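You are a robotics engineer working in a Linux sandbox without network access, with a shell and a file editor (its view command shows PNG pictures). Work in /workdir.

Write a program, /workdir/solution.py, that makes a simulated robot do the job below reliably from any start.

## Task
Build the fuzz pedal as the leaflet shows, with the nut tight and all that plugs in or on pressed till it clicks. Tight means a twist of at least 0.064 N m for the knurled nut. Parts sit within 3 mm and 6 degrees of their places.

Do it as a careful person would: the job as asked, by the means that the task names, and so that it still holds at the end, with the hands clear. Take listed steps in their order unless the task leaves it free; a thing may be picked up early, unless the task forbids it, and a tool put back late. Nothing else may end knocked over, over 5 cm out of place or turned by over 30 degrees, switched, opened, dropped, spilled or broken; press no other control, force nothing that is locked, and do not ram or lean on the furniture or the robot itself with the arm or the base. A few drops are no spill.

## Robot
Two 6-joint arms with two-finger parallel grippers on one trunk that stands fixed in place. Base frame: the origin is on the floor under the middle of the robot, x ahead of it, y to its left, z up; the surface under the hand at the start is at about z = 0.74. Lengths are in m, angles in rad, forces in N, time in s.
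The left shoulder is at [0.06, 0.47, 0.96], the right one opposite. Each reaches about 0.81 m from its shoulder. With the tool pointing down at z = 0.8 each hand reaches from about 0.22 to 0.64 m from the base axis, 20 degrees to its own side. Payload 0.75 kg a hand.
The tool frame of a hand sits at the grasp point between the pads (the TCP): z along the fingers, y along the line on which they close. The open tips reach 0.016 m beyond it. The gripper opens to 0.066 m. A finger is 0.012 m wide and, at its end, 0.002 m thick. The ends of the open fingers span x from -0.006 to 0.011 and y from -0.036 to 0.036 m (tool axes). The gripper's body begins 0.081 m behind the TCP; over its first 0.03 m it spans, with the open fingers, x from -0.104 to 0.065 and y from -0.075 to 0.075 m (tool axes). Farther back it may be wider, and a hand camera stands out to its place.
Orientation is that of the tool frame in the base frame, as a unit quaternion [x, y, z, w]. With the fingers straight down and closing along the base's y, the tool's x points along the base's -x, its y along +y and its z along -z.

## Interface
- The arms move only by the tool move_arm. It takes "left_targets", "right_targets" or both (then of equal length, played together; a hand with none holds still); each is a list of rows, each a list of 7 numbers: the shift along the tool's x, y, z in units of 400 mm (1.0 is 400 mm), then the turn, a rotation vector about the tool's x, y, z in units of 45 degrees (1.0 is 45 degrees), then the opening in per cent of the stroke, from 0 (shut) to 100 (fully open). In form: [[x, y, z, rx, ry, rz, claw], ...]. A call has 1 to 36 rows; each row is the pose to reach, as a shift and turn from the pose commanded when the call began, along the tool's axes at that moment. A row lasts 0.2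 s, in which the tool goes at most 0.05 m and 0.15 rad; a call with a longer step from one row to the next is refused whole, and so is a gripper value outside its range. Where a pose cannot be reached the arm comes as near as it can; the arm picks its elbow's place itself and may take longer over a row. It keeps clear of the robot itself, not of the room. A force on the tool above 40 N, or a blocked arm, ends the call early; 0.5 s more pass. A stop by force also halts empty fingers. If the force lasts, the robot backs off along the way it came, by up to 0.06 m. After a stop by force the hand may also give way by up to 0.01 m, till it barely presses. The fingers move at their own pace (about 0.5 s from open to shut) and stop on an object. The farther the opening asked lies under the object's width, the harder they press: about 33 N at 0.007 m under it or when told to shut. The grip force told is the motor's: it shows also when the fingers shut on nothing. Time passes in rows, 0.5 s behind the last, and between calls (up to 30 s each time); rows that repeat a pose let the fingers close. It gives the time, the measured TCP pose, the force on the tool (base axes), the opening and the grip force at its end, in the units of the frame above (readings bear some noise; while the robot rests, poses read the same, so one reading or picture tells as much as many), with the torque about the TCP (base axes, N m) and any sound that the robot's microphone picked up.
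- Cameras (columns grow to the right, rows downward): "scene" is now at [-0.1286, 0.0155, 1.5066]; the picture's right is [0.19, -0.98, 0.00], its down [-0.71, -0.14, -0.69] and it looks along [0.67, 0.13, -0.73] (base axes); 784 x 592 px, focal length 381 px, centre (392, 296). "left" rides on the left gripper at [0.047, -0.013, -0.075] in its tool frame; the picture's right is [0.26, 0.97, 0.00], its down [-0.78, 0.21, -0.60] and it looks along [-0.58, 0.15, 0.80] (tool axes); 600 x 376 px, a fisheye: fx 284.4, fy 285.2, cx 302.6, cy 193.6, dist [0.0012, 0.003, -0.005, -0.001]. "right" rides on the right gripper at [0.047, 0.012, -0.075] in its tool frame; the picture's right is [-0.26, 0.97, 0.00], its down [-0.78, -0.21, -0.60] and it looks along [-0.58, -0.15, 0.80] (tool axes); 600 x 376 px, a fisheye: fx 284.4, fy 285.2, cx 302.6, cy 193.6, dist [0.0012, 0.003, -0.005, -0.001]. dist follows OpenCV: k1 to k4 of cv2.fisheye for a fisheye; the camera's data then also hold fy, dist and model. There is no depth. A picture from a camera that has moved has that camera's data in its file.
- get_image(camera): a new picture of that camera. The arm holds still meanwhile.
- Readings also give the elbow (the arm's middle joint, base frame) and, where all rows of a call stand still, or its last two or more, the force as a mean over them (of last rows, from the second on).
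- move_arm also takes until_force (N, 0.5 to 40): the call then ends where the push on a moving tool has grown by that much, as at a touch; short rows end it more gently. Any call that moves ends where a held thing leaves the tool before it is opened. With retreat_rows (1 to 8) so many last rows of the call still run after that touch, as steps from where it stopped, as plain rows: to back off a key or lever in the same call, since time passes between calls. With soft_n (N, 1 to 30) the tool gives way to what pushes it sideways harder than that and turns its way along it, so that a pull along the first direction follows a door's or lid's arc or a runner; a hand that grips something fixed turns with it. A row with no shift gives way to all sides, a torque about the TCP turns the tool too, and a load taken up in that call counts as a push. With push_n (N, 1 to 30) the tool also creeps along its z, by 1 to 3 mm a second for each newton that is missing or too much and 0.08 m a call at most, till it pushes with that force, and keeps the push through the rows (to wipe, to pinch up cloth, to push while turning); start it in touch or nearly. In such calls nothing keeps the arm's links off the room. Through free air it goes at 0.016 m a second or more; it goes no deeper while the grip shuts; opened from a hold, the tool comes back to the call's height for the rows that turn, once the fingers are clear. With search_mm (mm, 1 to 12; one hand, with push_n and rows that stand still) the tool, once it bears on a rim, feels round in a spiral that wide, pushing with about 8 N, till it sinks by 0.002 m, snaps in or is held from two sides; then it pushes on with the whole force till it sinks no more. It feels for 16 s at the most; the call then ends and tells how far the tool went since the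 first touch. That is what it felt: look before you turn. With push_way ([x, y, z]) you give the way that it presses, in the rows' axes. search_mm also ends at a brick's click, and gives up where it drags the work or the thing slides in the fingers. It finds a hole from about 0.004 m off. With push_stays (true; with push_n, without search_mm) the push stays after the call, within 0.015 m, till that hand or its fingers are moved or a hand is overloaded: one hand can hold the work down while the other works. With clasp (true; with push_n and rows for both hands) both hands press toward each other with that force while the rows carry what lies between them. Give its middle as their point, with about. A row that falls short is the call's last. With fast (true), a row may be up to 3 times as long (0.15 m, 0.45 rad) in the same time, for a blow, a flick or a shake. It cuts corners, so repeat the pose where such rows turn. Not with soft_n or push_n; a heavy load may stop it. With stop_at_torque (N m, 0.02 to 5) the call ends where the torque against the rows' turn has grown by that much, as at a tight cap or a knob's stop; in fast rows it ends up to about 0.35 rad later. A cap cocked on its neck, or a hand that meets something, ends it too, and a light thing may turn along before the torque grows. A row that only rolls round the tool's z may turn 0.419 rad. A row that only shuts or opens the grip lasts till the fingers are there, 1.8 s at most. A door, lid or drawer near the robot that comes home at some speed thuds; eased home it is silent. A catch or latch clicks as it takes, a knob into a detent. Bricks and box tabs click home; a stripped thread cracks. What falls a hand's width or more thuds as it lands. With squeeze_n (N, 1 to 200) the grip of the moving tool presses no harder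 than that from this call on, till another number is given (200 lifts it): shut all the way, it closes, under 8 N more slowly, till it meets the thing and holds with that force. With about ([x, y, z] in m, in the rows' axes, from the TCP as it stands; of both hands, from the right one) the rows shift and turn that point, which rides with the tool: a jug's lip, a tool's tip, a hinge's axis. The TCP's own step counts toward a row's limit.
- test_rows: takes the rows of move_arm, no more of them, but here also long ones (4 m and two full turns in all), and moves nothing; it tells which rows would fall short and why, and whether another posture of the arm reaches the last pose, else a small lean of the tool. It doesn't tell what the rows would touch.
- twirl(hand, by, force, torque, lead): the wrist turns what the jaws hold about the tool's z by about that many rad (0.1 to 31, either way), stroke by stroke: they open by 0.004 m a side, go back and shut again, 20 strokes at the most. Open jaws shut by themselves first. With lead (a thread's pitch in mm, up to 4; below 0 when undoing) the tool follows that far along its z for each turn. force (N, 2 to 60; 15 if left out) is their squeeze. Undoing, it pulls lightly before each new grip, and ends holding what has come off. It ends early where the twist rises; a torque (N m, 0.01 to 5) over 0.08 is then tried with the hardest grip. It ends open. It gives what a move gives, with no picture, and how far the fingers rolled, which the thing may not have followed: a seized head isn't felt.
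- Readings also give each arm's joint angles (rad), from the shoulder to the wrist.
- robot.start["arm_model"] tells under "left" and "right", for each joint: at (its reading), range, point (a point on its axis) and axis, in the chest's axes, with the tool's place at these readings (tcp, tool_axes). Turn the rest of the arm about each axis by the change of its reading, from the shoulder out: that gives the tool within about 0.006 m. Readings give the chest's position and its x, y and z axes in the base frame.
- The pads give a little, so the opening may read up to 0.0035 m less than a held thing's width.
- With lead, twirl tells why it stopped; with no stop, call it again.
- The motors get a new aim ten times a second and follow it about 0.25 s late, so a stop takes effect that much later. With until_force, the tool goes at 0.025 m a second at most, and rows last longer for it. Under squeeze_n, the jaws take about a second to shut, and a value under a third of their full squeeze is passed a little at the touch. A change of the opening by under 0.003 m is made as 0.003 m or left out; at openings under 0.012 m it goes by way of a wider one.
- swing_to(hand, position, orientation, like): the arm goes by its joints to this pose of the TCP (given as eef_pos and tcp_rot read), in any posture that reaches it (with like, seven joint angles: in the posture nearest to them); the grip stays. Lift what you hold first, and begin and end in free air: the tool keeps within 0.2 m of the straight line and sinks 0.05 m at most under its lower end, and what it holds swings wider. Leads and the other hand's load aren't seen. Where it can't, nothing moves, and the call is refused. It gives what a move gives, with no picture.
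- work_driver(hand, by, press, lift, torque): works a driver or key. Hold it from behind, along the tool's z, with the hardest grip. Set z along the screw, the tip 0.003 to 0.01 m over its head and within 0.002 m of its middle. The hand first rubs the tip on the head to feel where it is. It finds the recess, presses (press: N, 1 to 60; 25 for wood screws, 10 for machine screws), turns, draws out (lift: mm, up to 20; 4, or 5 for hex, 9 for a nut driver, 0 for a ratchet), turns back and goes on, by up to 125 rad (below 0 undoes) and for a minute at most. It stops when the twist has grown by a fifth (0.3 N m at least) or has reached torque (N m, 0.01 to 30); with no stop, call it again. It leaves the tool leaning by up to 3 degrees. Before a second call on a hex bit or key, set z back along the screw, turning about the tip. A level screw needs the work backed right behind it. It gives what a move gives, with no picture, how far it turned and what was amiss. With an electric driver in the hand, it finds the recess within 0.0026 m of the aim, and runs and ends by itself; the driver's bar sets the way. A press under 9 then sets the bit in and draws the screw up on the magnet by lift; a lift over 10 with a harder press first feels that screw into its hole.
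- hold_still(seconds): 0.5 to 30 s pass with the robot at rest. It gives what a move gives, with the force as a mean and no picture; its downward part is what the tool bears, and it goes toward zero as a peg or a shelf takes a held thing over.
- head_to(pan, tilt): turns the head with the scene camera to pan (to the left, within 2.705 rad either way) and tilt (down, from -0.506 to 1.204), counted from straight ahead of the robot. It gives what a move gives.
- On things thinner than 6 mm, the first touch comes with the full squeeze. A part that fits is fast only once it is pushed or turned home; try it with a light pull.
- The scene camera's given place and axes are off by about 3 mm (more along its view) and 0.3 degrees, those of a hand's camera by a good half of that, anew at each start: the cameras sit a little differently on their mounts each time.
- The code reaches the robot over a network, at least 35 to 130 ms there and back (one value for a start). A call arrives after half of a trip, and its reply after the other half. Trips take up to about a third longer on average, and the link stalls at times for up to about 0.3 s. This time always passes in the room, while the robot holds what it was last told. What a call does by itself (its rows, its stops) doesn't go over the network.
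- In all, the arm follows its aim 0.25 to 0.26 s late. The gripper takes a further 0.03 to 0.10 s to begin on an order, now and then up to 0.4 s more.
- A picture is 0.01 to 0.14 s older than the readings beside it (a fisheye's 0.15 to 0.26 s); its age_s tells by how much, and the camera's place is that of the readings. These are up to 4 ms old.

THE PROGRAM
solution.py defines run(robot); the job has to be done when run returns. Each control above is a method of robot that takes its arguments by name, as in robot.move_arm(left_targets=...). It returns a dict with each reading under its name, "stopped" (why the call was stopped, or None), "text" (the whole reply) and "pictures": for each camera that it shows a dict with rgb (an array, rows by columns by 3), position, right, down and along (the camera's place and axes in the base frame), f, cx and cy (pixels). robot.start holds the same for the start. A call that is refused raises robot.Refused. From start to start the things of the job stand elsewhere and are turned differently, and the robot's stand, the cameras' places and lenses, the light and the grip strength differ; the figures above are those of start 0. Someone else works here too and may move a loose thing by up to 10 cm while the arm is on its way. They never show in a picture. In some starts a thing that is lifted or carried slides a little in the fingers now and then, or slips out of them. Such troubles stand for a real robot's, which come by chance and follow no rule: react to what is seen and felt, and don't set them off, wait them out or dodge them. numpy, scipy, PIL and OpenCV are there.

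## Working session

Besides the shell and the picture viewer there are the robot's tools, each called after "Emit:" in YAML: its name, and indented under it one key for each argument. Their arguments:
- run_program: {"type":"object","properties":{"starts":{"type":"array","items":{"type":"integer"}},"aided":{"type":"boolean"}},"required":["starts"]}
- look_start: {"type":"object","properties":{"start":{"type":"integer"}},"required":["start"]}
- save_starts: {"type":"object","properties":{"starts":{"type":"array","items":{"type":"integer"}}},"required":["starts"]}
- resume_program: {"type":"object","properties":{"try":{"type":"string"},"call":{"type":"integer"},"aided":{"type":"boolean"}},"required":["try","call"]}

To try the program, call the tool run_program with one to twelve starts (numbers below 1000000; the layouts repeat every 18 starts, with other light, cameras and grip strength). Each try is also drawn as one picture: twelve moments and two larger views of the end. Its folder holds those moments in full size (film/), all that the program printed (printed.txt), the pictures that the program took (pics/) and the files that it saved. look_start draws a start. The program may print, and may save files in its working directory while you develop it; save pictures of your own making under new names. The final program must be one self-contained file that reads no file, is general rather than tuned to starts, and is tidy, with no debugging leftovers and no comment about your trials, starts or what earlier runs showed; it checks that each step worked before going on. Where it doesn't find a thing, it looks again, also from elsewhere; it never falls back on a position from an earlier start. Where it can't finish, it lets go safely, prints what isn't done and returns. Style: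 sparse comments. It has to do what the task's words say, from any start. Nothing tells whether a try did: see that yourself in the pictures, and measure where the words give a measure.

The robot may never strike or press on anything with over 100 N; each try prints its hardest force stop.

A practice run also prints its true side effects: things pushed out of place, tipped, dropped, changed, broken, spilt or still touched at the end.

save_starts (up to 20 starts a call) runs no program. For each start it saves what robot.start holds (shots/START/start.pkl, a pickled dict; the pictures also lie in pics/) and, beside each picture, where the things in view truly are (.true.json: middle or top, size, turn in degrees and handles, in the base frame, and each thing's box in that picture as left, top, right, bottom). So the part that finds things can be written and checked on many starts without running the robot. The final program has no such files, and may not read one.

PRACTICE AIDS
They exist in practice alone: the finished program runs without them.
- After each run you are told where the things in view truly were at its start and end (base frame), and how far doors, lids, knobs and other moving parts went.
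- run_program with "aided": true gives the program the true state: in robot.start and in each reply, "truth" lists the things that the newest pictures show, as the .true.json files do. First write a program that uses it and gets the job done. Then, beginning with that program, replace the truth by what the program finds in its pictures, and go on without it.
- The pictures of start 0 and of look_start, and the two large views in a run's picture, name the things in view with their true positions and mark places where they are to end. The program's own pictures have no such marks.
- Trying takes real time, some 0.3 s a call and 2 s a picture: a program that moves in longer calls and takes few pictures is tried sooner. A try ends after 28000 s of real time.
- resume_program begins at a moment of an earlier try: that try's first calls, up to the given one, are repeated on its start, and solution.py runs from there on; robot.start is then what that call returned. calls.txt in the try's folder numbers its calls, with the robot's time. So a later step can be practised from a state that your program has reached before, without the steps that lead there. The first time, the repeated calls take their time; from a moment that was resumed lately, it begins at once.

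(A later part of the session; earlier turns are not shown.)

```bash
cd /workdir && cat src/f_arm.py src/g_find.py
```

```text
# ---------------------------------------------------------------- arms

UPPER_ARM, UPPER_ARM_BEND, FOREARM, HAND_LENGTH = hypot(0.05955, 0.3), atan2(0.05955, 0.3), 0.3, 0.1997
WRIST_TO_TOOL = np.array([[0, 0, 1.0], [0, 1, 0], [-1, 0, 0]])
JOINT_LOW = np.array([-3.0, -1.7, 0.42, -2.2, 0.2, -2.95])
JOINT_HIGH = np.array([3.0, 1.17, 2.9, 2.2, 2.1, 2.95])
DOWN = np.diag([-1.0, 1, -1])
STROKE = 0.066
STIFFNESS = np.array([43, 265, 227, 10, 90, 10])


class Trouble(Exception):
    """Something did not go as planned."""


class Stuck(Exception):
    """The job cannot go on."""


class Linkage:
    """An arm's kinematics, and what is known of the errors in its readings."""

    def __init__(self, hand, mount):
        self.hand, self.side = hand, 1 if hand == "right" else -1
        self.shoulder = np.array([0.06, -0.47 * self.side, 0.96])
        self.mount, self.offsets, self.balance = mount, np.zeros(6), np.ones(3)

    def shift(self, step):
        self.offsets = self.offsets + step

    def forward(self, q):
        R = rot_z(self.side * q[0]) @ rot_y(q[1])
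        p = self.shoulder + R @ [0.05955, 0, 0.3]
        R = R @ rot_y(q[2] - pi / 2)
        p = p + R[:, 0] * FOREARM
        R = R @ rot_x(self.side * q[3]) @ rot_y(q[4]) @ rot_x(self.side * q[5])
        return pose(p + R[:, 0] * HAND_LENGTH, R @ WRIST_TO_TOOL)

    def joints(self, T):
        """The joint angles for a tool pose, or for each of a list of them."""
        T = np.asarray(T)
        x, y, z = (T[..., :3, 3] - T[..., :3, 2] * HAND_LENGTH - self.shoulder).T
        span = np.clip(np.sqrt(x * x + y * y + z * z), 0.05, UPPER_ARM + FOREARM - 1e-6)
        lift = np.arctan2(np.hypot(x, y), z) - np.arccos((UPPER_ARM ** 2 + span ** 2 - FOREARM ** 2) / (2 * UPPER_ARM * span))
        bend = np.arccos((span ** 2 - UPPER_ARM ** 2 - FOREARM ** 2) / (2 * UPPER_ARM * FOREARM))
        turn = np.arctan2(y, x)
        forearm = Rotation.from_euler("ZY", np.array([turn, lift + bend - pi / 2]).T)
        W = (forearm.inv().as_matrix() @ T[..., :3, :3] @ WRIST_TO_TOOL.T).T
        return np.array([self.side * turn, lift - UPPER_ARM_BEND, bend + UPPER_ARM_BEND,
                         self.side * np.arctan2(W[0, 1], -W[0, 2]), np.arctan2(np.hypot(W[0, 1], W[0, 2]), W[0, 0]),
                         self.side * np.arctan2(W[1, 0], W[2, 0])]).T

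    def leeway(self, T):
        """How far the joints are from their limits at a pose; below zero it is out of reach."""
        q = self.joints(T) - self.offsets
        return np.minimum(q - JOINT_LOW, JOINT_HIGH - q).min(-1)

    def jacobian(self, q, rider=np.eye(4)):
        T = self.forward(q) @ rider
        return np.array([offset(self.forward(q + d * 1e-6) @ rider, T) * 1e6 for d in np.eye(6)]).T

    def camera(self, read):
        return self.forward(read + self.offsets) @ self.mount

    def view(self, picture, read, gap):
        view = View(picture, self.balance)
        view.arm, view.read, view.gap = self, read, gap
        self.refresh(view)
        return view

    def refresh(self, view):
        view.T, view.balance = self.camera(view.read), np.float32(self.balance)
        view.riders = [finger.at(inv(self.mount) @ finger.T) for finger in fingers(view.gap)]


def hull_points():
    def rings(low, high, shares, across):
        u, v = np.meshgrid(np.linspace(0, 1, across[0]), np.linspace(0, 1, across[1]))
        mix = np.stack([(1 - u) * (1 - v), u * (1 - v), u * v, (1 - u) * v], -1).reshape(-1, 4)
        return np.vstack([mix @ (low + (high - low) * share) for share in shares])

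    blade = rings(*np.split(FINGERS[1].prisms[0].points, 2), np.linspace(0, 1, 14) ** 1.5, (5, 2))
    carrier = rings(*np.split(box(3, 17, -50, -81, 52, 22, "finger").points, 2), (0, 1), (5, 2))
    face = grid(np.linspace(-104, 65, 12), np.linspace(-75, 75, 11), [-81]) * MM
    face = face[np.abs(face[:, 1]) < np.interp(face[:, 0], [-0.104, -0.042, 0.037, 0.065], [0.036, 0.076, 0.076, 0.046])]
    rim = face[ConvexHull(face[:, :2]).vertices]
    wrist = [rot_z(a * DEG) @ [0.055, 0, z] for a in range(0, 360, 45) for z in (-0.14, -0.17, -0.2)]
    return np.vstack([blade, carrier]), face, np.vstack([rim, rim - [0, 0, 0.03], wrist, [[-0.11, 0, -0.13]]])


FINGER_HULL, PALM_HULL, WRIST_HULL = hull_points()


def hull(gap):
    """Points on the outside of a hand, in its tool frame."""
    return np.vstack([(FINGER_HULL + [0, gap / 2, 0]) * [1, s, 1] for s in (-1, 1)] + [PALM_HULL, WRIST_HULL])


class Arm(Linkage):
    """Drives one arm, leaning against each joint's friction and learning how far it droops."""

    def __init__(self, robot, hand, readings):
        self.robot, self.hand, self.readings = robot, hand, readings
        super().__init__(hand, inv(self.reported) @ View(readings["pictures"][hand]).T)
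        self.aim, self.aim_known = self.read, False
        self.droop, self.lean = np.zeros(6), np.zeros(6)
        self.opening, self.load, self.clicked = STROKE, None, False

    def reading(self, name):
        return np.array(self.readings[f"{self.hand}_{name}"], float)

    @property
    def reported(self):
        return pose(self.reading("eef_pos"), Rotation.from_quat(self.reading("tcp_rot")).as_matrix())

    @property
    def read(self):
        return self.joints(self.reported)

    @property
    def tool(self):
        return self.forward(self.read + self.offsets)

    @property
    def gap(self):
        return float(self.reading("finger_gap"))

    def call(self, name, **arguments):
        reply = getattr(self.robot, name)(**arguments)
        self.readings.update(reply)
        for sound in re.findall(r"snap|click|pop", "".join(re.findall(r"heard:.*", reply["text"]))):
            self.clicked = sound != "pop"
        return reply

    def send(self, aims, **options):
        """Plays joint aims as rows."""
        rows, aims = [], np.clip(aims, JOINT_LOW - 0.1, JOINT_HIGH + 0.045)
        for before, after in zip([self.aim, *aims], aims):
            step = offset(self.forward(after), self.forward(before))
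            count = int(max(np.linalg.norm(step[:3]) / 0.046, np.linalg.norm(step[3:]) / 0.14)) + 1
            rows += list(np.linspace(before, after, count + 1)[1:])
        for part in np.array_split(np.array(rows), (len(rows) + 35) // 36):
            start = inv(self.forward(self.aim))
            steps = [offset(start @ self.forward(aim), np.eye(4)) / np.repeat([0.4, pi / 4], 3) for aim in part]
            targets = [[*step.tolist(), 100 * self.opening / STROKE] for step in steps]
            reply = self.call("move_arm", **{f"{self.hand}_targets": targets}, **options)
            self.aim = part[-1]
            if reply["stopped"] or "out of reach" in reply["text"]:
                self.aim, self.aim_known = self.read, False
                raise Trouble(reply["stopped"] or "a pose was out of reach")

    def aim_for(self, q, step):
        self.lean = np.clip(self.lean + step / 0.001, -1, 1)
        return q - self.offsets + self.droop + self.lean * np.array([5.3, 8.5 + 8.5 * abs(q[1]), 7.5, 3, 2, 4.5]) * 1e-3

    def paced(self, path, stride):
        """Rows along a path of joint angles that start and end gently."""
        poses = [self.forward(q) for q in path]
        steps = np.array([offset(a, b) for a, b in zip(poses[1:], poses)])
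        costs = np.maximum(np.linalg.norm(steps[:, :3], axis=1) / stride, np.linalg.norm(steps[:, 3:], axis=1) / 0.12)
        costs = np.r_[0, np.cumsum(costs + 1e-9)]
        count = int(costs[-1] + 1.7)
        marks = np.minimum((np.arange(count) + 0.5) / max(count - 1, 0.5), 1) * costs[-1]
        return list(np.array([np.interp(marks, costs, joint) for joint in np.transpose(path)]).T)

    def straight(self, start, end):
        return self.joints([nudge(start, offset(end, start) * share) for share in np.linspace(0, 1, 9)])

    def follow(self, rows, learn=0.8):
        aims = [self.aim_for(q, q - before) for before, q in zip([self.read + self.offsets] + rows, rows)]
        self.send(aims + aims[-1:])
        miss = (rows[-1] - self.offsets - self.read) * (np.abs(self.lean) > 0.9)
        self.droop = np.clip(self.droop + learn * miss * [1, 1, 1, 0.75, 0.6, 0.75], -0.05, 0.05)

    def line(self, T, stride=0.025, learn=0.8):
        self.follow(self.paced(self.straight(self.tool, T), stride), learn)

    def descend(self, T, heights):
        """Comes down over T in small steps, each of which trims the last one's miss; gives the miss sideways."""
        for height in heights:
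            self.line(raised(T, height), 0.004, 0.4)
        return np.linalg.norm(self.miss(T)[:2])

    def anchor(self):
        """Makes the robot's command equal to the aim again; only in free air."""
        if not self.aim_known:
            T = self.forward(self.aim)
            self.call("swing_to", hand=self.hand, position=T[:3, 3].tolist(),
                      orientation=Rotation.from_matrix(T[:3, :3]).as_quat().tolist(), like=self.reading("joint angles").tolist())
            self.aim_known = True

    def miss(self, T):
        """From the fingertips to where they would be at T."""
        return apply(T, FINGERTIP) - apply(self.tool, FINGERTIP)

    def press(self, force):
        """Aims the joints so that the fingertips push straight down from where they are."""
        q = self.read + self.offsets
        give = -force * self.jacobian(q, pose(FINGERTIP))[2] / STIFFNESS
        self.lean = np.zeros(6)
        aim = self.aim_for(q, give * [0, 1, 1, 0, 0, 0]) + give
        self.send([*np.linspace(self.aim, aim, 5)[1:], aim])

    def grip(self, opening, relax=False):
        """Sets the opening; with relax the arm stops pushing as the fingers move."""
        self.opening, aim = min(opening, STROKE), self.aim
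        if relax:
            self.lean, aim = np.zeros(6), self.read + self.droop
        self.send([aim] * 2)

    def look(self):
        return self.view(self.robot.get_image(camera=self.hand)["pictures"][self.hand], self.read, self.gap)




# ---------------------------------------------------------------- finding the parts

WORK_AREA = np.array([[0.14, -0.58], [0.78, 0.5]])
FAR = 0.42


def blobs(view, key):
    """Patches of a colour: pixel, place over the table, area in mm2, and whether all of it shows."""
    mask = np.uint8((agreement(view.look, COLOURS.index(key)) > 0) & view.clear)
    mask = cv2.morphologyEx(mask, cv2.MORPH_CLOSE, np.ones((3, 3), np.uint8))
    _, labels, stats, centres = cv2.connectedComponentsWithStats(mask)
    cut = set(np.unique(labels[cv2.dilate(np.uint8(~view.clear), np.ones((3, 3), np.uint8)) > 0]))
    places = view.on_level(centres, TABLE + 8 * MM)
    ranges = np.linalg.norm(places - view.T[:3, 3], axis=1)
    areas = stats[:, cv2.CC_STAT_AREA] * (ranges / MM / view.focal[0]) ** 2
    wanted = (stats[:, cv2.CC_STAT_AREA] >= 10) & (ranges < FAR) & (places[:, :2] > WORK_AREA[0]).all(1) & (places[:, :2] < WORK_AREA[1]).all(1)
    return [(centres[i], places[i], areas[i], i not in cut) for i in np.nonzero(wanted)[0] if i]


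def clusters(points, radius):
    """Index lists of the points that lie together, the fullest first."""
    points, groups = np.array(points).reshape(-1, 3), []
    near = np.linalg.norm(points[:, None] - points, axis=2) < radius
    while near.any():
        groups.append(np.nonzero(near[near.sum(1).argmax()])[0])
        near[groups[-1]] = near[:, groups[-1]] = False
    return groups


def resting(model, R, place):
    """The pose of a model that lies on the table, turned by R, with its main piece over place."""
    return pose([*(place[:2] - (R @ model.centres[0])[:2]), TABLE - (model.points @ R[2]).min()], R)


class Patch:
    """What a view shows on a level grid round a place, to be compared with a model laid there."""

    def __init__(self, view, model, key, place, reach, scene):
        self.eye, self.key, self.shifts = view.T[:3, 3], COLOURS.index(key), 0
        self.cell = min(model.radius / 14, 2.5 * MM)
        self.margin = int(reach / self.cell)
        half = int(1.15 * (model.radius + min(model.radius, 0.015)) / self.cell) + self.margin
        steps = np.arange(-half, half + 1) * self.cell
        points = place + np.stack(np.meshgrid(steps, steps, [0]), -1)[:, :, 0]
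        uv = np.float32(view.project(points))
        rays = unit(points - self.eye)
        others = [body for body in scene + view.others if np.linalg.norm(body.centre - place) < body.model.radius + 2 * half * self.cell]
        self.seen = np.float32((cv2.remap(np.uint8(view.clear), uv, None, cv2.INTER_NEAREST) > 0) &
                               (cast(others, self.eye, rays.reshape(-1, 3))[1] < 0).reshape(uv.shape[:2]))
        inner = slice(self.margin, len(steps) - self.margin)
        self.rays, look = rays[inner, inner], cv2.remap(view.look, uv, None, cv2.INTER_LINEAR)
        slack = np.ones((3, 3) if model.radius > 0.04 else (1, 1), np.uint8)
        self.agree = {c: cv2.dilate(np.float32(agreement(look, c)), slack) * self.seen for c in {*model.colours, self.key, BARE}}

    def compare(self, body):
        """For each shift of the body: its likeness, and the share of it in sight."""
        depth, prism = body.model.cast(apply(inv(body.T), self.eye), self.rays.reshape(-1, 3) @ body.T[:3, :3])
        colour = np.where(prism < 0, -1, body.model.colours[prism]).reshape(self.rays.shape[:2])
        # Only the top of a white thing is brighter than the table.
        height = np.where(colour == WHITE, depth.reshape(colour.shape) * self.rays[..., 2], -1)
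        colour[(colour == WHITE) & (height < height.max() - 0.7 * MM)] = BARE
        shape = np.uint8(colour >= 0)
        ring = np.float32(cv2.dilate(shape, np.ones((7, 7), np.uint8)) - cv2.dilate(shape, np.ones((3, 3), np.uint8)))
        layers = {c: np.float32(colour == c) for c in np.unique(colour[colour >= 0])}
        weights = {c: (layer.sum() + 10) ** -0.5 for c, layer in layers.items()}
        total = sum(weights[c] * layers[c].sum() for c in layers)
        likeness = sum(cv2.matchTemplate(self.agree[c], layers[c] * weights[c], cv2.TM_CCORR) for c in layers) / total
        likeness -= cv2.matchTemplate(np.maximum(self.agree[self.key], 0), ring, cv2.TM_CCORR) / ring.sum()
        return likeness, cv2.matchTemplate(self.seen, np.float32(shape), cv2.TM_CCORR) / shape.sum()


def best_views(views, place, scene, count, favoured):
    def merit(view):
        uv = view.project(place + np.array([[0, 0, 0], [1, 0, 0], [-1, 0, 0], [0, 1, 0], [0, -1, 0]]) * 0.012)
        uv = uv[view.inside(uv)]
        shown = (view.colours_at(scene, uv)[1] < 0).sum() if len(uv) else 0
        distance = np.linalg.norm(place - view.T[:3, 3])
        return shown ** 2 / distance * (distance < FAR) * (1 if view in favoured else 0.4)

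    merits = np.array([merit(view) for view in views])
    return [views[i] for i in np.argsort(-merits)[:count] if merits[i] > 0.3 * merits.max()]


def likeness(views, body, key, scene):
    """How well the colours of the pictures go with a body."""
    place = apply(body.T, body.model.centres[0])
    sums = np.sum([Patch(view, body.model, key, place, 0, scene).compare(body) for view in views], 0).ravel()
    return sums[0] / (sums[1] + 0.1)


def fit_resting(views, body, scene, reaches):
    """Fits a body that lies on a level; gives how well the pictures bear it out."""
    fit = Fit(scene).free(body, [8, 8, 0.3], [0.5, 0.5, 15]).see(views, [body])
    for view in views[1:]:
        fit.free(view, 0.5, 0.15)
    before = [view.T for view in views]
    fit.solve(reaches)
    for view, T in zip(views, before):
        view.T = T
    return fit.support()


def orient(views, body, scene):
    """Turns a body about its axis till its mark lies where the views show it; gives by what margin."""
    points, measure, count = MARKS[body.name.split()[-1]]
    turns, scores = [body.T @ pose(R=rot_z(2 * pi * k / count)) for k in range(count)], []
    for T in turns:
        values = [[-1e-9]]
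        for view in views:
            world = apply(T, points)
            uv = view.project(world)
            depth = view.colours_at([body.at(T)] + scene, uv)[0]
            shown = view.inside(uv) & (depth > np.linalg.norm(world - view.T[:3, 3], axis=1) - 1.5 * MM)
            if shown.any():
                values.append(measure(cv2.remap(view.look, np.float32(uv[None, shown]), None, cv2.INTER_LINEAR)[0]))
        scores.append(np.concatenate(values).mean())
    body.T = turns[np.argmax(scores)]
    return max(scores) - np.median(scores)


def recognise(views, name, part, place, reach, scene):
    """The best pose of a part within reach of a place, as (score, body)."""
    model, guesses = part.model, []
    for R in part.rests:
        middle = apply(resting(model, R, place), model.centres[0])
        patches = [Patch(view, model, part.key, middle, reach, scene) for view in views]
        cell, margin, odd = patches[0].cell, patches[0].margin, 0.08 * (R is not part.rests[0])
        turns = part.turns if abs(R[2, 2]) > 0.9 else 1
        count = int(2.6 * model.radius / cell / turns) if turns else 1
        for yaw in np.arange(count) * 2 * pi / (count * (turns or 1)):
            body = Body(name, model, resting(model, rot_z(yaw) @ R, place))
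            alike, shown = np.sum([patch.compare(body) for patch in patches], 0)
            score = alike / (shown + 0.3 * len(views))
            row, column = np.unravel_index(score.argmax(), score.shape)
            body.shift(np.array([column - margin, row - margin, 0, 0, 0, 0]) * cell)
            guesses.append((score.max() - odd, odd, body))
    guesses.sort(key=lambda guess: -guess[0])
    pixels = np.clip(1.5 * cell * views[0].focal[0] / np.linalg.norm(place - views[0].T[:3, 3]), 3, 8)
    results = []
    for score, odd, body in guesses:
        if score < max(guesses[0][0] - 0.12, 0) or len(results) == 4:
            break
        if all(np.abs(body.points - other.points).max() > 0.45 * model.radius for _, other in results):
            support = fit_resting(views, body, scene, (pixels, 0.6 * pixels, 1.8))
            results.append(((support + likeness(views, body, part.key, scene)) / 2 - odd, body))
    return max(results, key=lambda result: result[0], default=(0.0, None))


def find_parts(views, parts, scene):
    """Looks for these parts (name: Part) wherever the views show their colours; gives name: (score, body)."""
    found, scene = {}, list(scene)
    for key in ("orange", "board", "brass", "teal", "purple", "green", "red", "blue", "yellow", "gold", "white", "black"):
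        names = [name for name, part in parts.items() if part.key == key]
        if not names:
            continue
        area, large = parts[names[0]].area, parts[names[0]].model.radius > 0.04
        seeds = [(view, place) for view in views for uv, place, size, _ in blobs(view, key)
                 if min(0.2 * area, 300) < size < 2.5 * area and view.colours_at(scene, uv[None])[1][0] < 0]
        results, sure = [], []
        for group in clusters([place for _, place in seeds], 0.06 if large else 0.012)[:4 + 2 * len(names)]:
            place, showing = np.mean([seeds[i][1] for i in group], 0), [seeds[i][0] for i in group]
            chosen = best_views(views, place, scene, 2 if large else 3, showing)
            here = [recognise(chosen, name, part, place, 0.06 if large else 0.01, scene)
                    for name in names for part in dict.fromkeys([parts[name], ON_STAND.get(name)]) if part and chosen]
            results += [result for result in here if result[1]]
            sure += [body.name for score, body in here if score > 0.6 and score == max(s for s, _ in here)]
            if all(sure.count(name) > (name.startswith("transistor") and len(names) > 1) for name in names):
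                break
        for score, body in sorted(results, key=lambda result: -result[0]):
            taken = any(other.distance(body.centre[None])[0] < 4 * MM for other in scene if other.name != f"{body.name} stand")
            if score > 0.28 and body.name not in found and not taken:
                found[body.name] = score, body
                scene.append(body)
    return found


class Spot(Outline):
    """A point seen at a pixel, in the guise of an outline."""

    def __init__(self, view, body, uv):
        self.view, self.body, self.points, self.uv, self.normal = view, body, np.zeros((2, 3)), np.array([uv, uv]), np.eye(2)
        self.miss, self.trust, self.quality = np.zeros(2), np.full(2, 0.3), np.ones(2)


class Calibration(Fit):
    """A fit in which each view is tied to its arm, whose joints read wrong by unknown offsets."""

    def __init__(self, views, scene=()):
        super().__init__(scene)
        self.views, self.arms = views, list(dict.fromkeys(view.arm for view in views))
        self.nodes = views + self.arms

    def normal_equations(self, scale):
        H, g = super().normal_equations(scale)
        root = 1 / np.repeat([0.6 * MM, 0.003], 3)
        for view in self.views:
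            k = np.r_[self.columns(view), self.columns(view.arm)]
            J = np.c_[np.eye(6), -view.arm.jacobian(view.read + view.arm.offsets, view.arm.mount)] * root[:, None]
            H[np.ix_(k, k)] += J.T @ J
            g[k] -= J.T @ (root * offset(view.T, view.arm.camera(view.read)))
        for arm in self.arms:
            k = self.columns(arm)
            H[k, k] += np.eye(6) / 0.03 ** 2
            g[k] -= arm.offsets / 0.03 ** 2
        return H, g


def calibrate_roughly(views):
    """Finds the joint offsets that make the views agree on where the coloured patches are."""
    keys = {"red": 340, "yellow": 340, "blue": 340, "purple": 380, "green": 380, "gold": 150, "teal": 900}
    seen = {key: [(view, uv) for view in views for uv, _, area, whole in blobs(view, key) if whole and 0.5 < area / size < 1.6]
            for key, size in keys.items()}
    for radius, scale in ((0.045, 12), (0.025, 6), (0.012, 3), (0.008, 2)):
        fit = Calibration(views)
        for sightings in seen.values():
            places = [view.on_level(uv, TABLE + 8 * MM) for view, uv in sightings]
            for group in clusters(places, radius):
                if len(group) > 1:
                    mark = Body("mark", None, pose(np.mean([places[i] for i in group], 0)))
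                    fit.free(mark, [50, 50, 1.5], 1)
                    fit.outlines += [Spot(sightings[i][0], mark, sightings[i][1]) for i in group]
        for factor in (2, 1.4, 1, 1):
            fit.step(factor * scale)


def calibrate_finely(views, bodies):
    fit = Calibration(views, bodies)
    for body in bodies:
        fit.free(body, [50, 50, 0.3], [0.3, 0.3, 10])
        fit.see([view for view in views if np.linalg.norm(body.centre - view.T[:3, 3]) < 0.34], [body])
    return fit.solve((3, 2, 1.5))


def find_kit(views):
    """Finds the parts, calibrates the arms on the plainest, then looks anew for the rest."""
    calibrate_roughly(views)
    kit = KIT | ON_STAND
    plain = {name: part for name, part in kit.items() if part.key not in ("white", "black", "gold")}
    found = {name: result for name, result in find_parts(views, plain, []).items() if result[0] > 0.5}
    calibrate_finely(views, [body for _, body in found.values()])
    rest = {name: part for name, part in kit.items() if name not in found}
    found |= find_parts(views, rest, [body for _, body in found.values()])
    calibrate_finely(views, [body for score, body in found.values() if score > 0.4])
    return found


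def balance_colours(views):
    """Sets each camera's gains so that the table comes out mid grey."""
    table = np.stack(np.meshgrid(np.linspace(0.3, 0.6, 15), np.linspace(-0.2, 0.2, 15), [TABLE]), -1).reshape(-1, 3)
    pixels = []
    for view in views:
        uv = view.project(table)
        u, v = uv[view.inside(uv)].astype(int).T
        pixels.append(view.raw[v, u][view.clear[v, u]] + 1.0)
    pixels = np.vstack(pixels)
    level = pixels.mean(1, keepdims=True)
    return PALETTE["table"][0] / (np.median(level) * np.median(pixels / level, 0))


def fit_mount(views):
    """The camera's pose on the hand, from where it sees the fingers in all these views."""
    eye, pair = copy.copy(views[0]), fingers(views[0].gap)
    eye.T, eye.riders = eye.arm.mount, []
    eye.raw = np.sort([view.raw for view in views], axis=0)[len(views) // 2:-2].mean(0)
    fit = Fit().free(eye, 2.5, 0.2)
    steps = np.arange(-8, 8.1, 0.8) * MM
    shifts = np.stack(np.meshgrid(steps, steps, steps), -1).reshape(-1, 3)
    contrast = 0
    for finger in pair:
        outline = Outline(eye, finger, pair, spacing=6)
        uv = eye.project(apply(finger.T, outline.points) - shifts[:, None])
        contrast += (eye.sample(uv + 3 * outline.normal) - eye.sample(uv - 3 * outline.normal)).mean((1, 2))
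    eye.shift(np.r_[shifts[contrast.argmax()], 0, 0, 0])
    for reach in (4, 3, 2, 1.5):
        fit.outlines = [Outline(eye, finger, pair, spacing=1.5) for finger in pair]
        for outline in fit.outlines:
            outline.inner[:] = BLACK
            outline.trust *= np.where(outline.points[:, 2] > -0.015, 1, 0.1)
            outline.match(reach)
        for scale in (1.0, 0.7):
            fit.step(scale * reach)
    return eye.T
```

```bash
cd /workdir && cat src/h_plan.py src/i_moves.py
```

```text
# ---------------------------------------------------------------- planning

def floor(points):
    """The height of the table, or of the robot's own deck."""
    return np.where(points[..., 0] < 0.19, 0.85, TABLE)


class Bench:
    """What stands on the table, and the room that it leaves."""

    def __init__(self):
        self.bodies, self.missing, self.far, self.daring = {}, {}, 0.6, 0.0
        self.fence = ConvexHull(CORE)

    def adopt(self, body, views):
        """Notes a part that these views show, and its stand if it lies on one."""
        name, scene = body.name, [other for other in self.others() if not other.name.startswith(body.name)]
        if name.split()[-1] in MARKS and body.T[2, 2] > 0.9:
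            orient(best_views(views, body.centre, scene, 5, views), body, scene)
        if name in STANDS and len(body.model.prisms) > len(KIT[name].model.prisms):
            self.bodies[f"{name} stand"], body.model = Body(f"{name} stand", STANDS[name], body.T), KIT[name].model
        self.bodies[name] = body
        self.missing.pop(name, None)

    def lose(self, body):
        """A body is to be looked for; till it is found, it is still avoided where it was."""
        self.missing[body.name] = body.centre

    @contextmanager
    def supposing(self, bodies):
        real, self.bodies = self.bodies, bodies
        try:
            yield
        finally:
            self.bodies = real

    def mark_out(self):
        """The parts show how far the free table top reaches."""
        points = np.vstack([body.points[:, :2] for body in self.bodies.values()] + [self.fence.points])
        self.fence, self.far = ConvexHull(points), max(self.far, points[:, 0].max() + 8 * MM)

    def outside(self, points):
        return (points[..., :2] @ self.fence.equations[:, :2].T + self.fence.equations[:, 2]).max(-1)

    def ground(self, points):
        """The height to stay above: table, strange things at the sides, leaflets at the back."""
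        sides = np.clip(2 * (self.outside(points) - 0.03 - self.daring), 0, 0.09) * (np.abs(points[..., 1]) > 0.2)
        return floor(points) + np.maximum(sides, 2.8 * (points[..., 0] - self.far - self.daring))

    def others(self, name=None):
        return [body for body in self.bodies.values() if body.name != name]

    def room(self, points, name, limit):
        """Each point's distance from all bodies but one, if under limit."""
        room = np.full(len(points), limit)
        for body in self.others(name):
            local = apply(inv(body.T), points)
            near = np.nonzero(((local > body.model.low - limit) & (local < body.model.high + limit)).all(1))[0]
            if len(near):
                room[near] = np.minimum(room[near], body.model.distance(local[near]))
        return room

    def free_space(self, points, name):
        """How far places on the table are from the nearest body but one, or from its known extent."""
        return np.min([0.01 - self.outside(points)] + [body.gap_to(points) for body in self.others(name)], 0)

    def gap_round(self, body):
        return self.free_space(apply(body.T, body.model.lattice), body.name).min()

    def clearance(self, T, gap, name, ground=True):
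        """The room round a hand, in units of the least that will do."""
        local = hull(gap)
        points = apply(T, local)
        room = self.room(points, name, 0.012)
        if ground:
            room = np.minimum(room, points[:, 2] - self.ground(points))
        return (room / (0.4 * MM + 0.035 * (FINGERTIP[2] - local[:, 2]))).min()

    def lift_needed(self, points, name, cruise=0.0):
        needed = (np.maximum(self.ground(points), TABLE + cruise) - points[:, 2]).max()
        for body in self.others(name):
            near = np.linalg.norm(points[:, :2] - body.centre[:2], axis=1) < body.model.radius + 0.015
            if near.any():
                needed = max(needed, body.points[:, 2].max() - points[near, 2].min())
        return max(needed + 0.015, 0.0)

    def travel(self, arm, T):
        """Up, across over everything on the way, and straight down to T; a load is carried low."""
        points, name = hull(max(arm.opening, arm.gap))[::3], arm.load and arm.load.name
        cruise = 0.05 if self.missing or not arm.load else 0.0
        if arm.load:
            points = np.vstack([points, arm.load.points, apply(arm.load.T, arm.load.model.lattice)])

        def lifted(T):
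            return raised(T, self.lift_needed(apply(T, points), name, cruise))

        start, end = lifted(arm.tool), lifted(T)
        if not arm.aim_known:
            arm.line(start, learn=0)
            arm.anchor()
        poses = [arm.forward(q) for q in np.linspace(arm.joints(start), arm.joints(end), 40)]
        lifts = ndimage.maximum_filter1d([self.lift_needed(apply(P, points), name, cruise) for P in poses], 5)
        poses = [raised(P, lift) for P, lift in zip(poses, ndimage.uniform_filter1d(lifts, 3))]
        legs = [arm.straight(arm.tool, poses[0]), arm.joints(poses), arm.straight(poses[-1], T)]
        legs = [np.clip(leg, JOINT_LOW + arm.offsets - 0.08, JOINT_HIGH + arm.offsets + 0.04) for leg in legs]
        arm.follow([q for leg, stride in zip(legs, (0.025, 0.035, 0.025)) for q in arm.paced(leg, stride)])


CORE = np.array([[0.3, -0.2], [0.3, 0.2], [0.58, 0.2], [0.58, -0.2]])


class Move:
    """A way for an arm to take a body to a goal; grasp is the tool's pose in the body's frame."""

    def __init__(self, arm, body, grasp, width, spare, goal):
        self.arm, self.body, self.grasp, self.width, self.spare, self.goal = arm, body, grasp, width, spare, goal
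        self.fits, self.held = False, inv(grasp)


def grasps(body, holds, steepest, skew=0.0):
    """Tool poses that pinch a body with a level closing line, each with its hold and merit; skew takes it by the corners."""
    R, found = body.T[:3, :3], []
    for hold in holds:
        if hold.axis is not None:
            closings = [s * rot_z(turn) @ R[:, hold.axis] for s in (-1, 1) for turn in {skew, -skew}]
            hold = copy.copy(hold)
            hold.width *= cos(skew) + sin(skew)
        elif abs(R[2, 2]) > 0.9:
            closings = [rot_z(a * DEG)[:, 0] for a in range(0, 360, 15)]
        else:
            closings = [s * unit(np.cross(UP, R[:, 2])) for s in (-1, 1)]
        for y, tilt, depth in itertools.product(closings, np.arange(-49, 50, 7) * DEG, hold.depths):
            if abs(y[2]) < 0.3 and abs(tilt) <= steepest and hold.width < STROKE - 5 * MM:
                z = unit(np.cross(y, UP) * sin(tilt) + np.cross(y, np.cross(y, UP)) * cos(tilt))
                tip = apply(body.T, hold.centre) + z * (depth - 5 * MM * abs(sin(tilt))) / cos(tilt)
                turn = np.array([np.cross(y, z), y, z]).T
                found.append((pose(tip - turn @ FINGERTIP, turn), hold, hold.merit + 80 * (depth - hold.depths[0])))
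    return found


def ease(arm, tools, margin=0.0):
    """How well an arm manages these tool poses; minus infinity where it does not."""
    higher = tools + pose([0, 0, 0.05]) - np.eye(4)
    leeway = np.minimum(arm.leeway(tools), arm.leeway(higher))
    wrists = (tools[:, :3, :3] @ WRIST_HULL.T + tools[:, :3, 3:]).transpose(0, 2, 1)
    clear = (wrists[..., 2] > floor(wrists) + 3 * MM).all(1)
    return np.where((leeway > margin) & clear, np.minimum(leeway / 0.3, 1) - 2 * (1 + tools[:, 2, 2]), -np.inf)


class Planner:
    """Chooses arms, grasps and places to set things down."""

    def __init__(self, bench, arms):
        self.bench, self.arms, self.builder, self.parts = bench, arms, None, dict(KIT)

    def taking(self, body, tool, hold):
        """The spare opening with which the hand can go down round a body, and its merit."""
        if body.distance(apply(tool, hull(hold.width + 1.2 * MM)[:2 * len(FINGER_HULL)])).min() < 0:
            return 0, -np.inf
        for spare, merit in ((12 * MM, 0), (8 * MM, -0.3), (5 * MM, -0.8)):
            spare = min(spare, STROKE - hold.width)
            clearance = min(self.bench.clearance(tool, hold.width + s, body.name) for s in (0, spare))
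            if clearance >= 1:
                return spare, merit + min(clearance, 3) / 4
        return 0, -np.inf

    def transfer(self, body, goal_sets, steepest=pi, facing=None, skew=0.0, sink=0.0):
        """The best move of a body to each set of goal poses in turn, where there is one.

        facing is a point on whose side the camera should be at the goal; sink is the room needed under the fingers there.
        """
        options = grasps(body, self.parts[body.name].holds, steepest, skew)
        if not options:
            return
        tools, takes = np.array([tool for tool, _, _ in options]), {}
        starts = np.array([ease(arm, tools) + [merit for _, _, merit in options] for arm in self.arms])
        for goals in goal_sets:
            if starts.max() == -np.inf:
                return
            pairs = []
            for arm, start in zip(self.arms, starts):
                usable = np.nonzero(start > -np.inf)[0]
                for goal in goals if len(usable) else ():
                    ends = goal @ inv(body.T) @ tools[usable]
                    merits = start[usable] + ease(arm, ends, 0.02 if facing is None else 0.07)
                    if facing is not None:
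                        merits += 0.4 * np.clip(ends[:, :2, 0] @ (facing - goal[:3, 3])[:2] / 0.02, -1, 1)
                    pairs += [(merits[k], arm, usable[k], goal, ends[k]) for k in np.nonzero(merits > -np.inf)[0]]
            best, tried = (-np.inf, None), 0
            for merit, arm, i, goal, end in sorted(pairs, key=lambda pair: -pair[0]):
                if merit + 1.5 < best[0] or tried > (40 if best[1] else 250):
                    break
                hold = options[i][1]
                if i not in takes:
                    takes[i] = self.taking(body, tools[i], hold)
                    if not takes[i][0]:
                        starts[:, i] = -np.inf
                if takes[i][0]:
                    tried += 1
                    clearance = self.bench.clearance(raised(end, -sink), hold.width + LET_GO, body.name)
                    merit += takes[i][1] + min(clearance, 3) / 4
                    if clearance >= 1 and merit > best[0]:
                        best = merit, Move(arm, body, inv(body.T) @ tools[i], hold.width, takes[i][0], goal)
            if best[1]:
                yield best[1]

    def fitting(self, body):
        """The move that takes a body straight to its place on the pedal, if there is one."""
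        part, pedal = self.parts[body.name], self.bench.bodies["base"]
        if body.T[2, 2] < 0.95:
            return None
        place = raised(pedal.T @ part.place, WASHER_DROP * (body.name == "washer"))
        count = part.turns or 12
        goals = [place @ pose(R=rot_z(2 * pi * k / count)) for k in range(count)]
        steepest, sink = (36 * DEG, 0) if body.name in STANDS else (15 * DEG, 2 * MM)
        for move in self.transfer(body, [goals], steepest, pedal.centre, sink=sink):
            move.fits = True
            return move

    def spots(self, body):
        """Free places on the table, first those that the builder reaches easily."""
        places = grid(np.arange(0.22, 0.6, 0.015), np.arange(-0.36, 0.36, 0.015), [TABLE])
        gaps = self.bench.free_space(places, body.name) - min(body.model.radius, 0.02 if body.model.radius < 0.04 else 0.035)
        reach = np.linalg.norm((places - self.builder.shoulder)[:, :2], axis=1)
        merits = np.minimum(gaps, 0.03) / 0.015 - np.clip((np.abs(reach - 0.45) - 0.08) / 0.04, 0, 2)
        merits -= np.linalg.norm(places - body.centre, axis=1) / 0.15
        chosen = []
        for i in np.argsort(-merits):
            if gaps[i] > 0.004 and all(np.linalg.norm(places[i] - p) > 0.025 for p in chosen):
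                chosen.append(places[i])
        return chosen

    def staging(self, body):
        """A move that sets a body down where, and how, it is easier to take on."""
        R, spots = body.T[:3, :3], self.spots(body)
        tipped = angle_between(R[:, 2], UP)
        hinge = unit(np.cross(R[:, 2], UP)) if 0.3 < tipped < 2.8 else R[:, 1]

        def search(turns, good, skew=0.0):
            sets = ([resting(body.model, rot_z(yaw) @ rot(hinge * turn) @ R, spot)
                     for yaw in np.arange(12) * pi / 6 for turn in turns] for spot in spots)
            clear = ([goal for goal in goals if self.bench.gap_round(body.at(goal)) > 0.008] for goals in sets)
            return next((move for move in self.transfer(body, clear, skew=skew) if good(settled(body.at(move.goal)))), None)

        def handy(arms):
            return lambda moved: self.can_take(moved, arms, 30 * DEG if tipped < 0.3 else 56 * DEG + max(-R[2, 2], 0))

        if tipped > 2.3:
            return search([pi / 2, -pi / 2], lambda lying: True)
        raising = [tipped, tipped - 8 * DEG, tipped - 16 * DEG] if tipped > 0.3 else [0]
        move = search(raising, self.fitting) or search([0], handy([self.builder]))
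        if tipped > 0.3:
            move = move or search(raising, lambda upright: True) or search([0], handy(self.arms))
        return move or search([0], handy(self.arms), 15 * DEG) or search([0], handy(self.arms), 32 * DEG)

    def boldly(self, plan):
        """The plan that goes least far into the unknown round the parts."""
        for self.bench.daring in (0, 0.012, 0.025, 0.04, 0.06):
            move = plan()
            if move:
                return move

    def workplace(self):
        """Chooses the builder; gives the next move toward a place for the pedal that serves, or None if it is there."""
        bodies, pedal = self.bench.bodies, self.bench.bodies["base"]
        thin = [bodies[name] for name in STANDS if name in bodies]
        loose = [body for body in bodies.values() if body.name in KIT and body.model.radius < 0.04 and body not in thin]
        fixed = {name: body for name, body in bodies.items() if body not in loose}
        poses = np.array([pedal.T] + [pose([x, y, TABLE], rot_z(yaw * DEG)) for x in np.arange(0.25, 0.52, 0.015)
                                      for y in np.arange(-0.24, 0.24, 0.015) for yaw in range(0, 360, 15)])

        def placed(points):
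            return (poses[:, :3, :3] @ points.T + poses[:, :3, 3:]).transpose(0, 2, 1)

        outlines = placed(pedal.model.lattice[pedal.model.lattice[:, 2] == 0])
        with self.bench.supposing(fixed):
            gaps = self.bench.free_space(outlines, "base").min(1)
        in_way = np.zeros((len(loose), len(poses)), bool)
        for k, body in enumerate(loose):
            gap = body.gap_to(outlines).min(1)
            in_way[k], gaps = gap < 0.008, np.where(gap < 0.008, gaps, np.minimum(gaps, gap))
        work = placed(np.array([part.place[:3, 3] for part in KIT.values()]))
        reaches = np.array([np.linalg.norm((work - arm.shoulder)[..., :2], axis=2).max(1) for arm in self.arms])
        merits = np.minimum(gaps, 0.03) / 0.015 - np.maximum(reaches - 0.54, 0) / 0.03 - np.maximum(reaches[::-1] - 0.6, 0) / 0.04
        merits -= 1.5 * in_way.sum(0)
        merits[:, 0] += 1.5
        merits[(reaches > 0.585) | (gaps < 0.006)] = -np.inf
        tried = []
        for k, i in zip(*np.unravel_index(np.argsort(-merits, axis=None), merits.shape)):
            if merits[k, i] == -np.inf or len(tried) > 60:
                break
            if any(k == j and np.abs(work[m] - work[i]).max() < 0.025 for j, m in tried):
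                continue
            tried.append((k, i))
            self.builder, there = self.arms[k], {"base": pedal.at(poses[i])}
            cleared = fixed | {body.name: body for body, out in zip(loose, in_way[:, i]) if not out}
            with self.bench.supposing(cleared | there):
                if not all(self.boldly(lambda: self.fitting(body)) for body in thin):
                    continue
            with self.bench.supposing(cleared):
                move = self.boldly(lambda: next(self.transfer(pedal, [[poses[i]]]), None)) if i else None
            if in_way[:, i].any() and (move or not i):
                with self.bench.supposing(bodies | there | {"old": Body("old", pedal.model, pedal.T)}):
                    move = self.boldly(lambda: self.staging(loose[in_way[:, i].argmax()]))
            if move or not (i or in_way[:, i].any()):
                return move
        raise Stuck("there is no room to build in")

    def viewpoint(self, place, earlier, active, height=0.085):
        """An arm and a tool pose that show a place from another side than the earlier views did."""
        best = -np.inf, None, None
        seen = [unit(view.T[:3, 3] - place) for view in earlier]
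        for arm in self.arms:
            outward = unit((place - arm.shoulder) * [1, 1, 0])
            turns = [rot(np.cross(outward, UP) * lean * DEG) @ rot_z(yaw * DEG) @ DOWN
                     for lean in (-15, 0, 20, 40) for yaw in range(0, 360, 30)]
            tools = np.array([pose(place - R @ [0.015, 0, height], R) for R in turns])
            for merit, T in zip(ease(arm, tools), tools):
                side = unit(apply(T, arm.mount[:3, 3]) - place)
                merit += 2 * min([angle_between(side, other) for other in seen] + [0.6]) + 0.7 * (arm is active)
                if merit > best[0]:
                    T = raised(T, self.bench.lift_needed(apply(T, hull(STROKE)), None))
                    merit -= 20 * (T[2, 3] - place[2] - height)
                    best = max(best, (merit if arm.leeway(T) > 0 else -np.inf, arm, T), key=lambda choice: choice[0])
        return best[1:]

    def add(self, name):
        """Makes a fitted part a piece of the pedal."""
        part, pedal = KIT[name], copy.copy(self.parts["base"])
        pedal.model = Model(pedal.model.prisms + [prism.moved(part.place) for prism in part.model.prisms])
        if part.model.radius > 0.04:
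            pedal.key, pedal.area = part.key, part.area
        self.parts["base"] = pedal
        self.bench.bodies["base"].model = pedal.model
        self.bench.bodies.pop(name, None)

    def can_take(self, body, arms, steepest):
        """Whether one of these arms can take a body easily, with its hand within an angle of the body's axis."""
        options = [o for o in grasps(body, self.parts[body.name].holds, pi) if angle_between(-o[0][:3, 2], body.T[:3, 2]) < steepest]
        eases = np.max([ease(arm, np.array([tool for tool, _, _ in options])) for arm in arms], 0) if options else []
        return any(e > -0.3 and self.taking(body, tool, hold)[1] > 0.3 for e, (tool, hold, _) in zip(eases, options))


def settled(body):
    """A body that was let go nearly upright, once it has fallen onto its foot."""
    axis = np.cross(body.T[:3, 2], UP)
    if body.T[2, 2] < 0.9:
        return body
    return body.at(resting(body.model, rot(unit(axis) * angle_between(body.T[:3, 2], UP)) @ body.T[:3, :3],
                           apply(body.T, body.model.centres[0])))


LET_GO, WASHER_DROP = 4 * MM, 2.5 * MM
ORDER = ["battery", "board", "transistor 1", "transistor 2", "black jack", "white jack", "blue pot", "yellow pot", "red pot",
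         "switch", "cover", "washer", "nut", "cap", "blue knob", "yellow knob", "red knob"]
```

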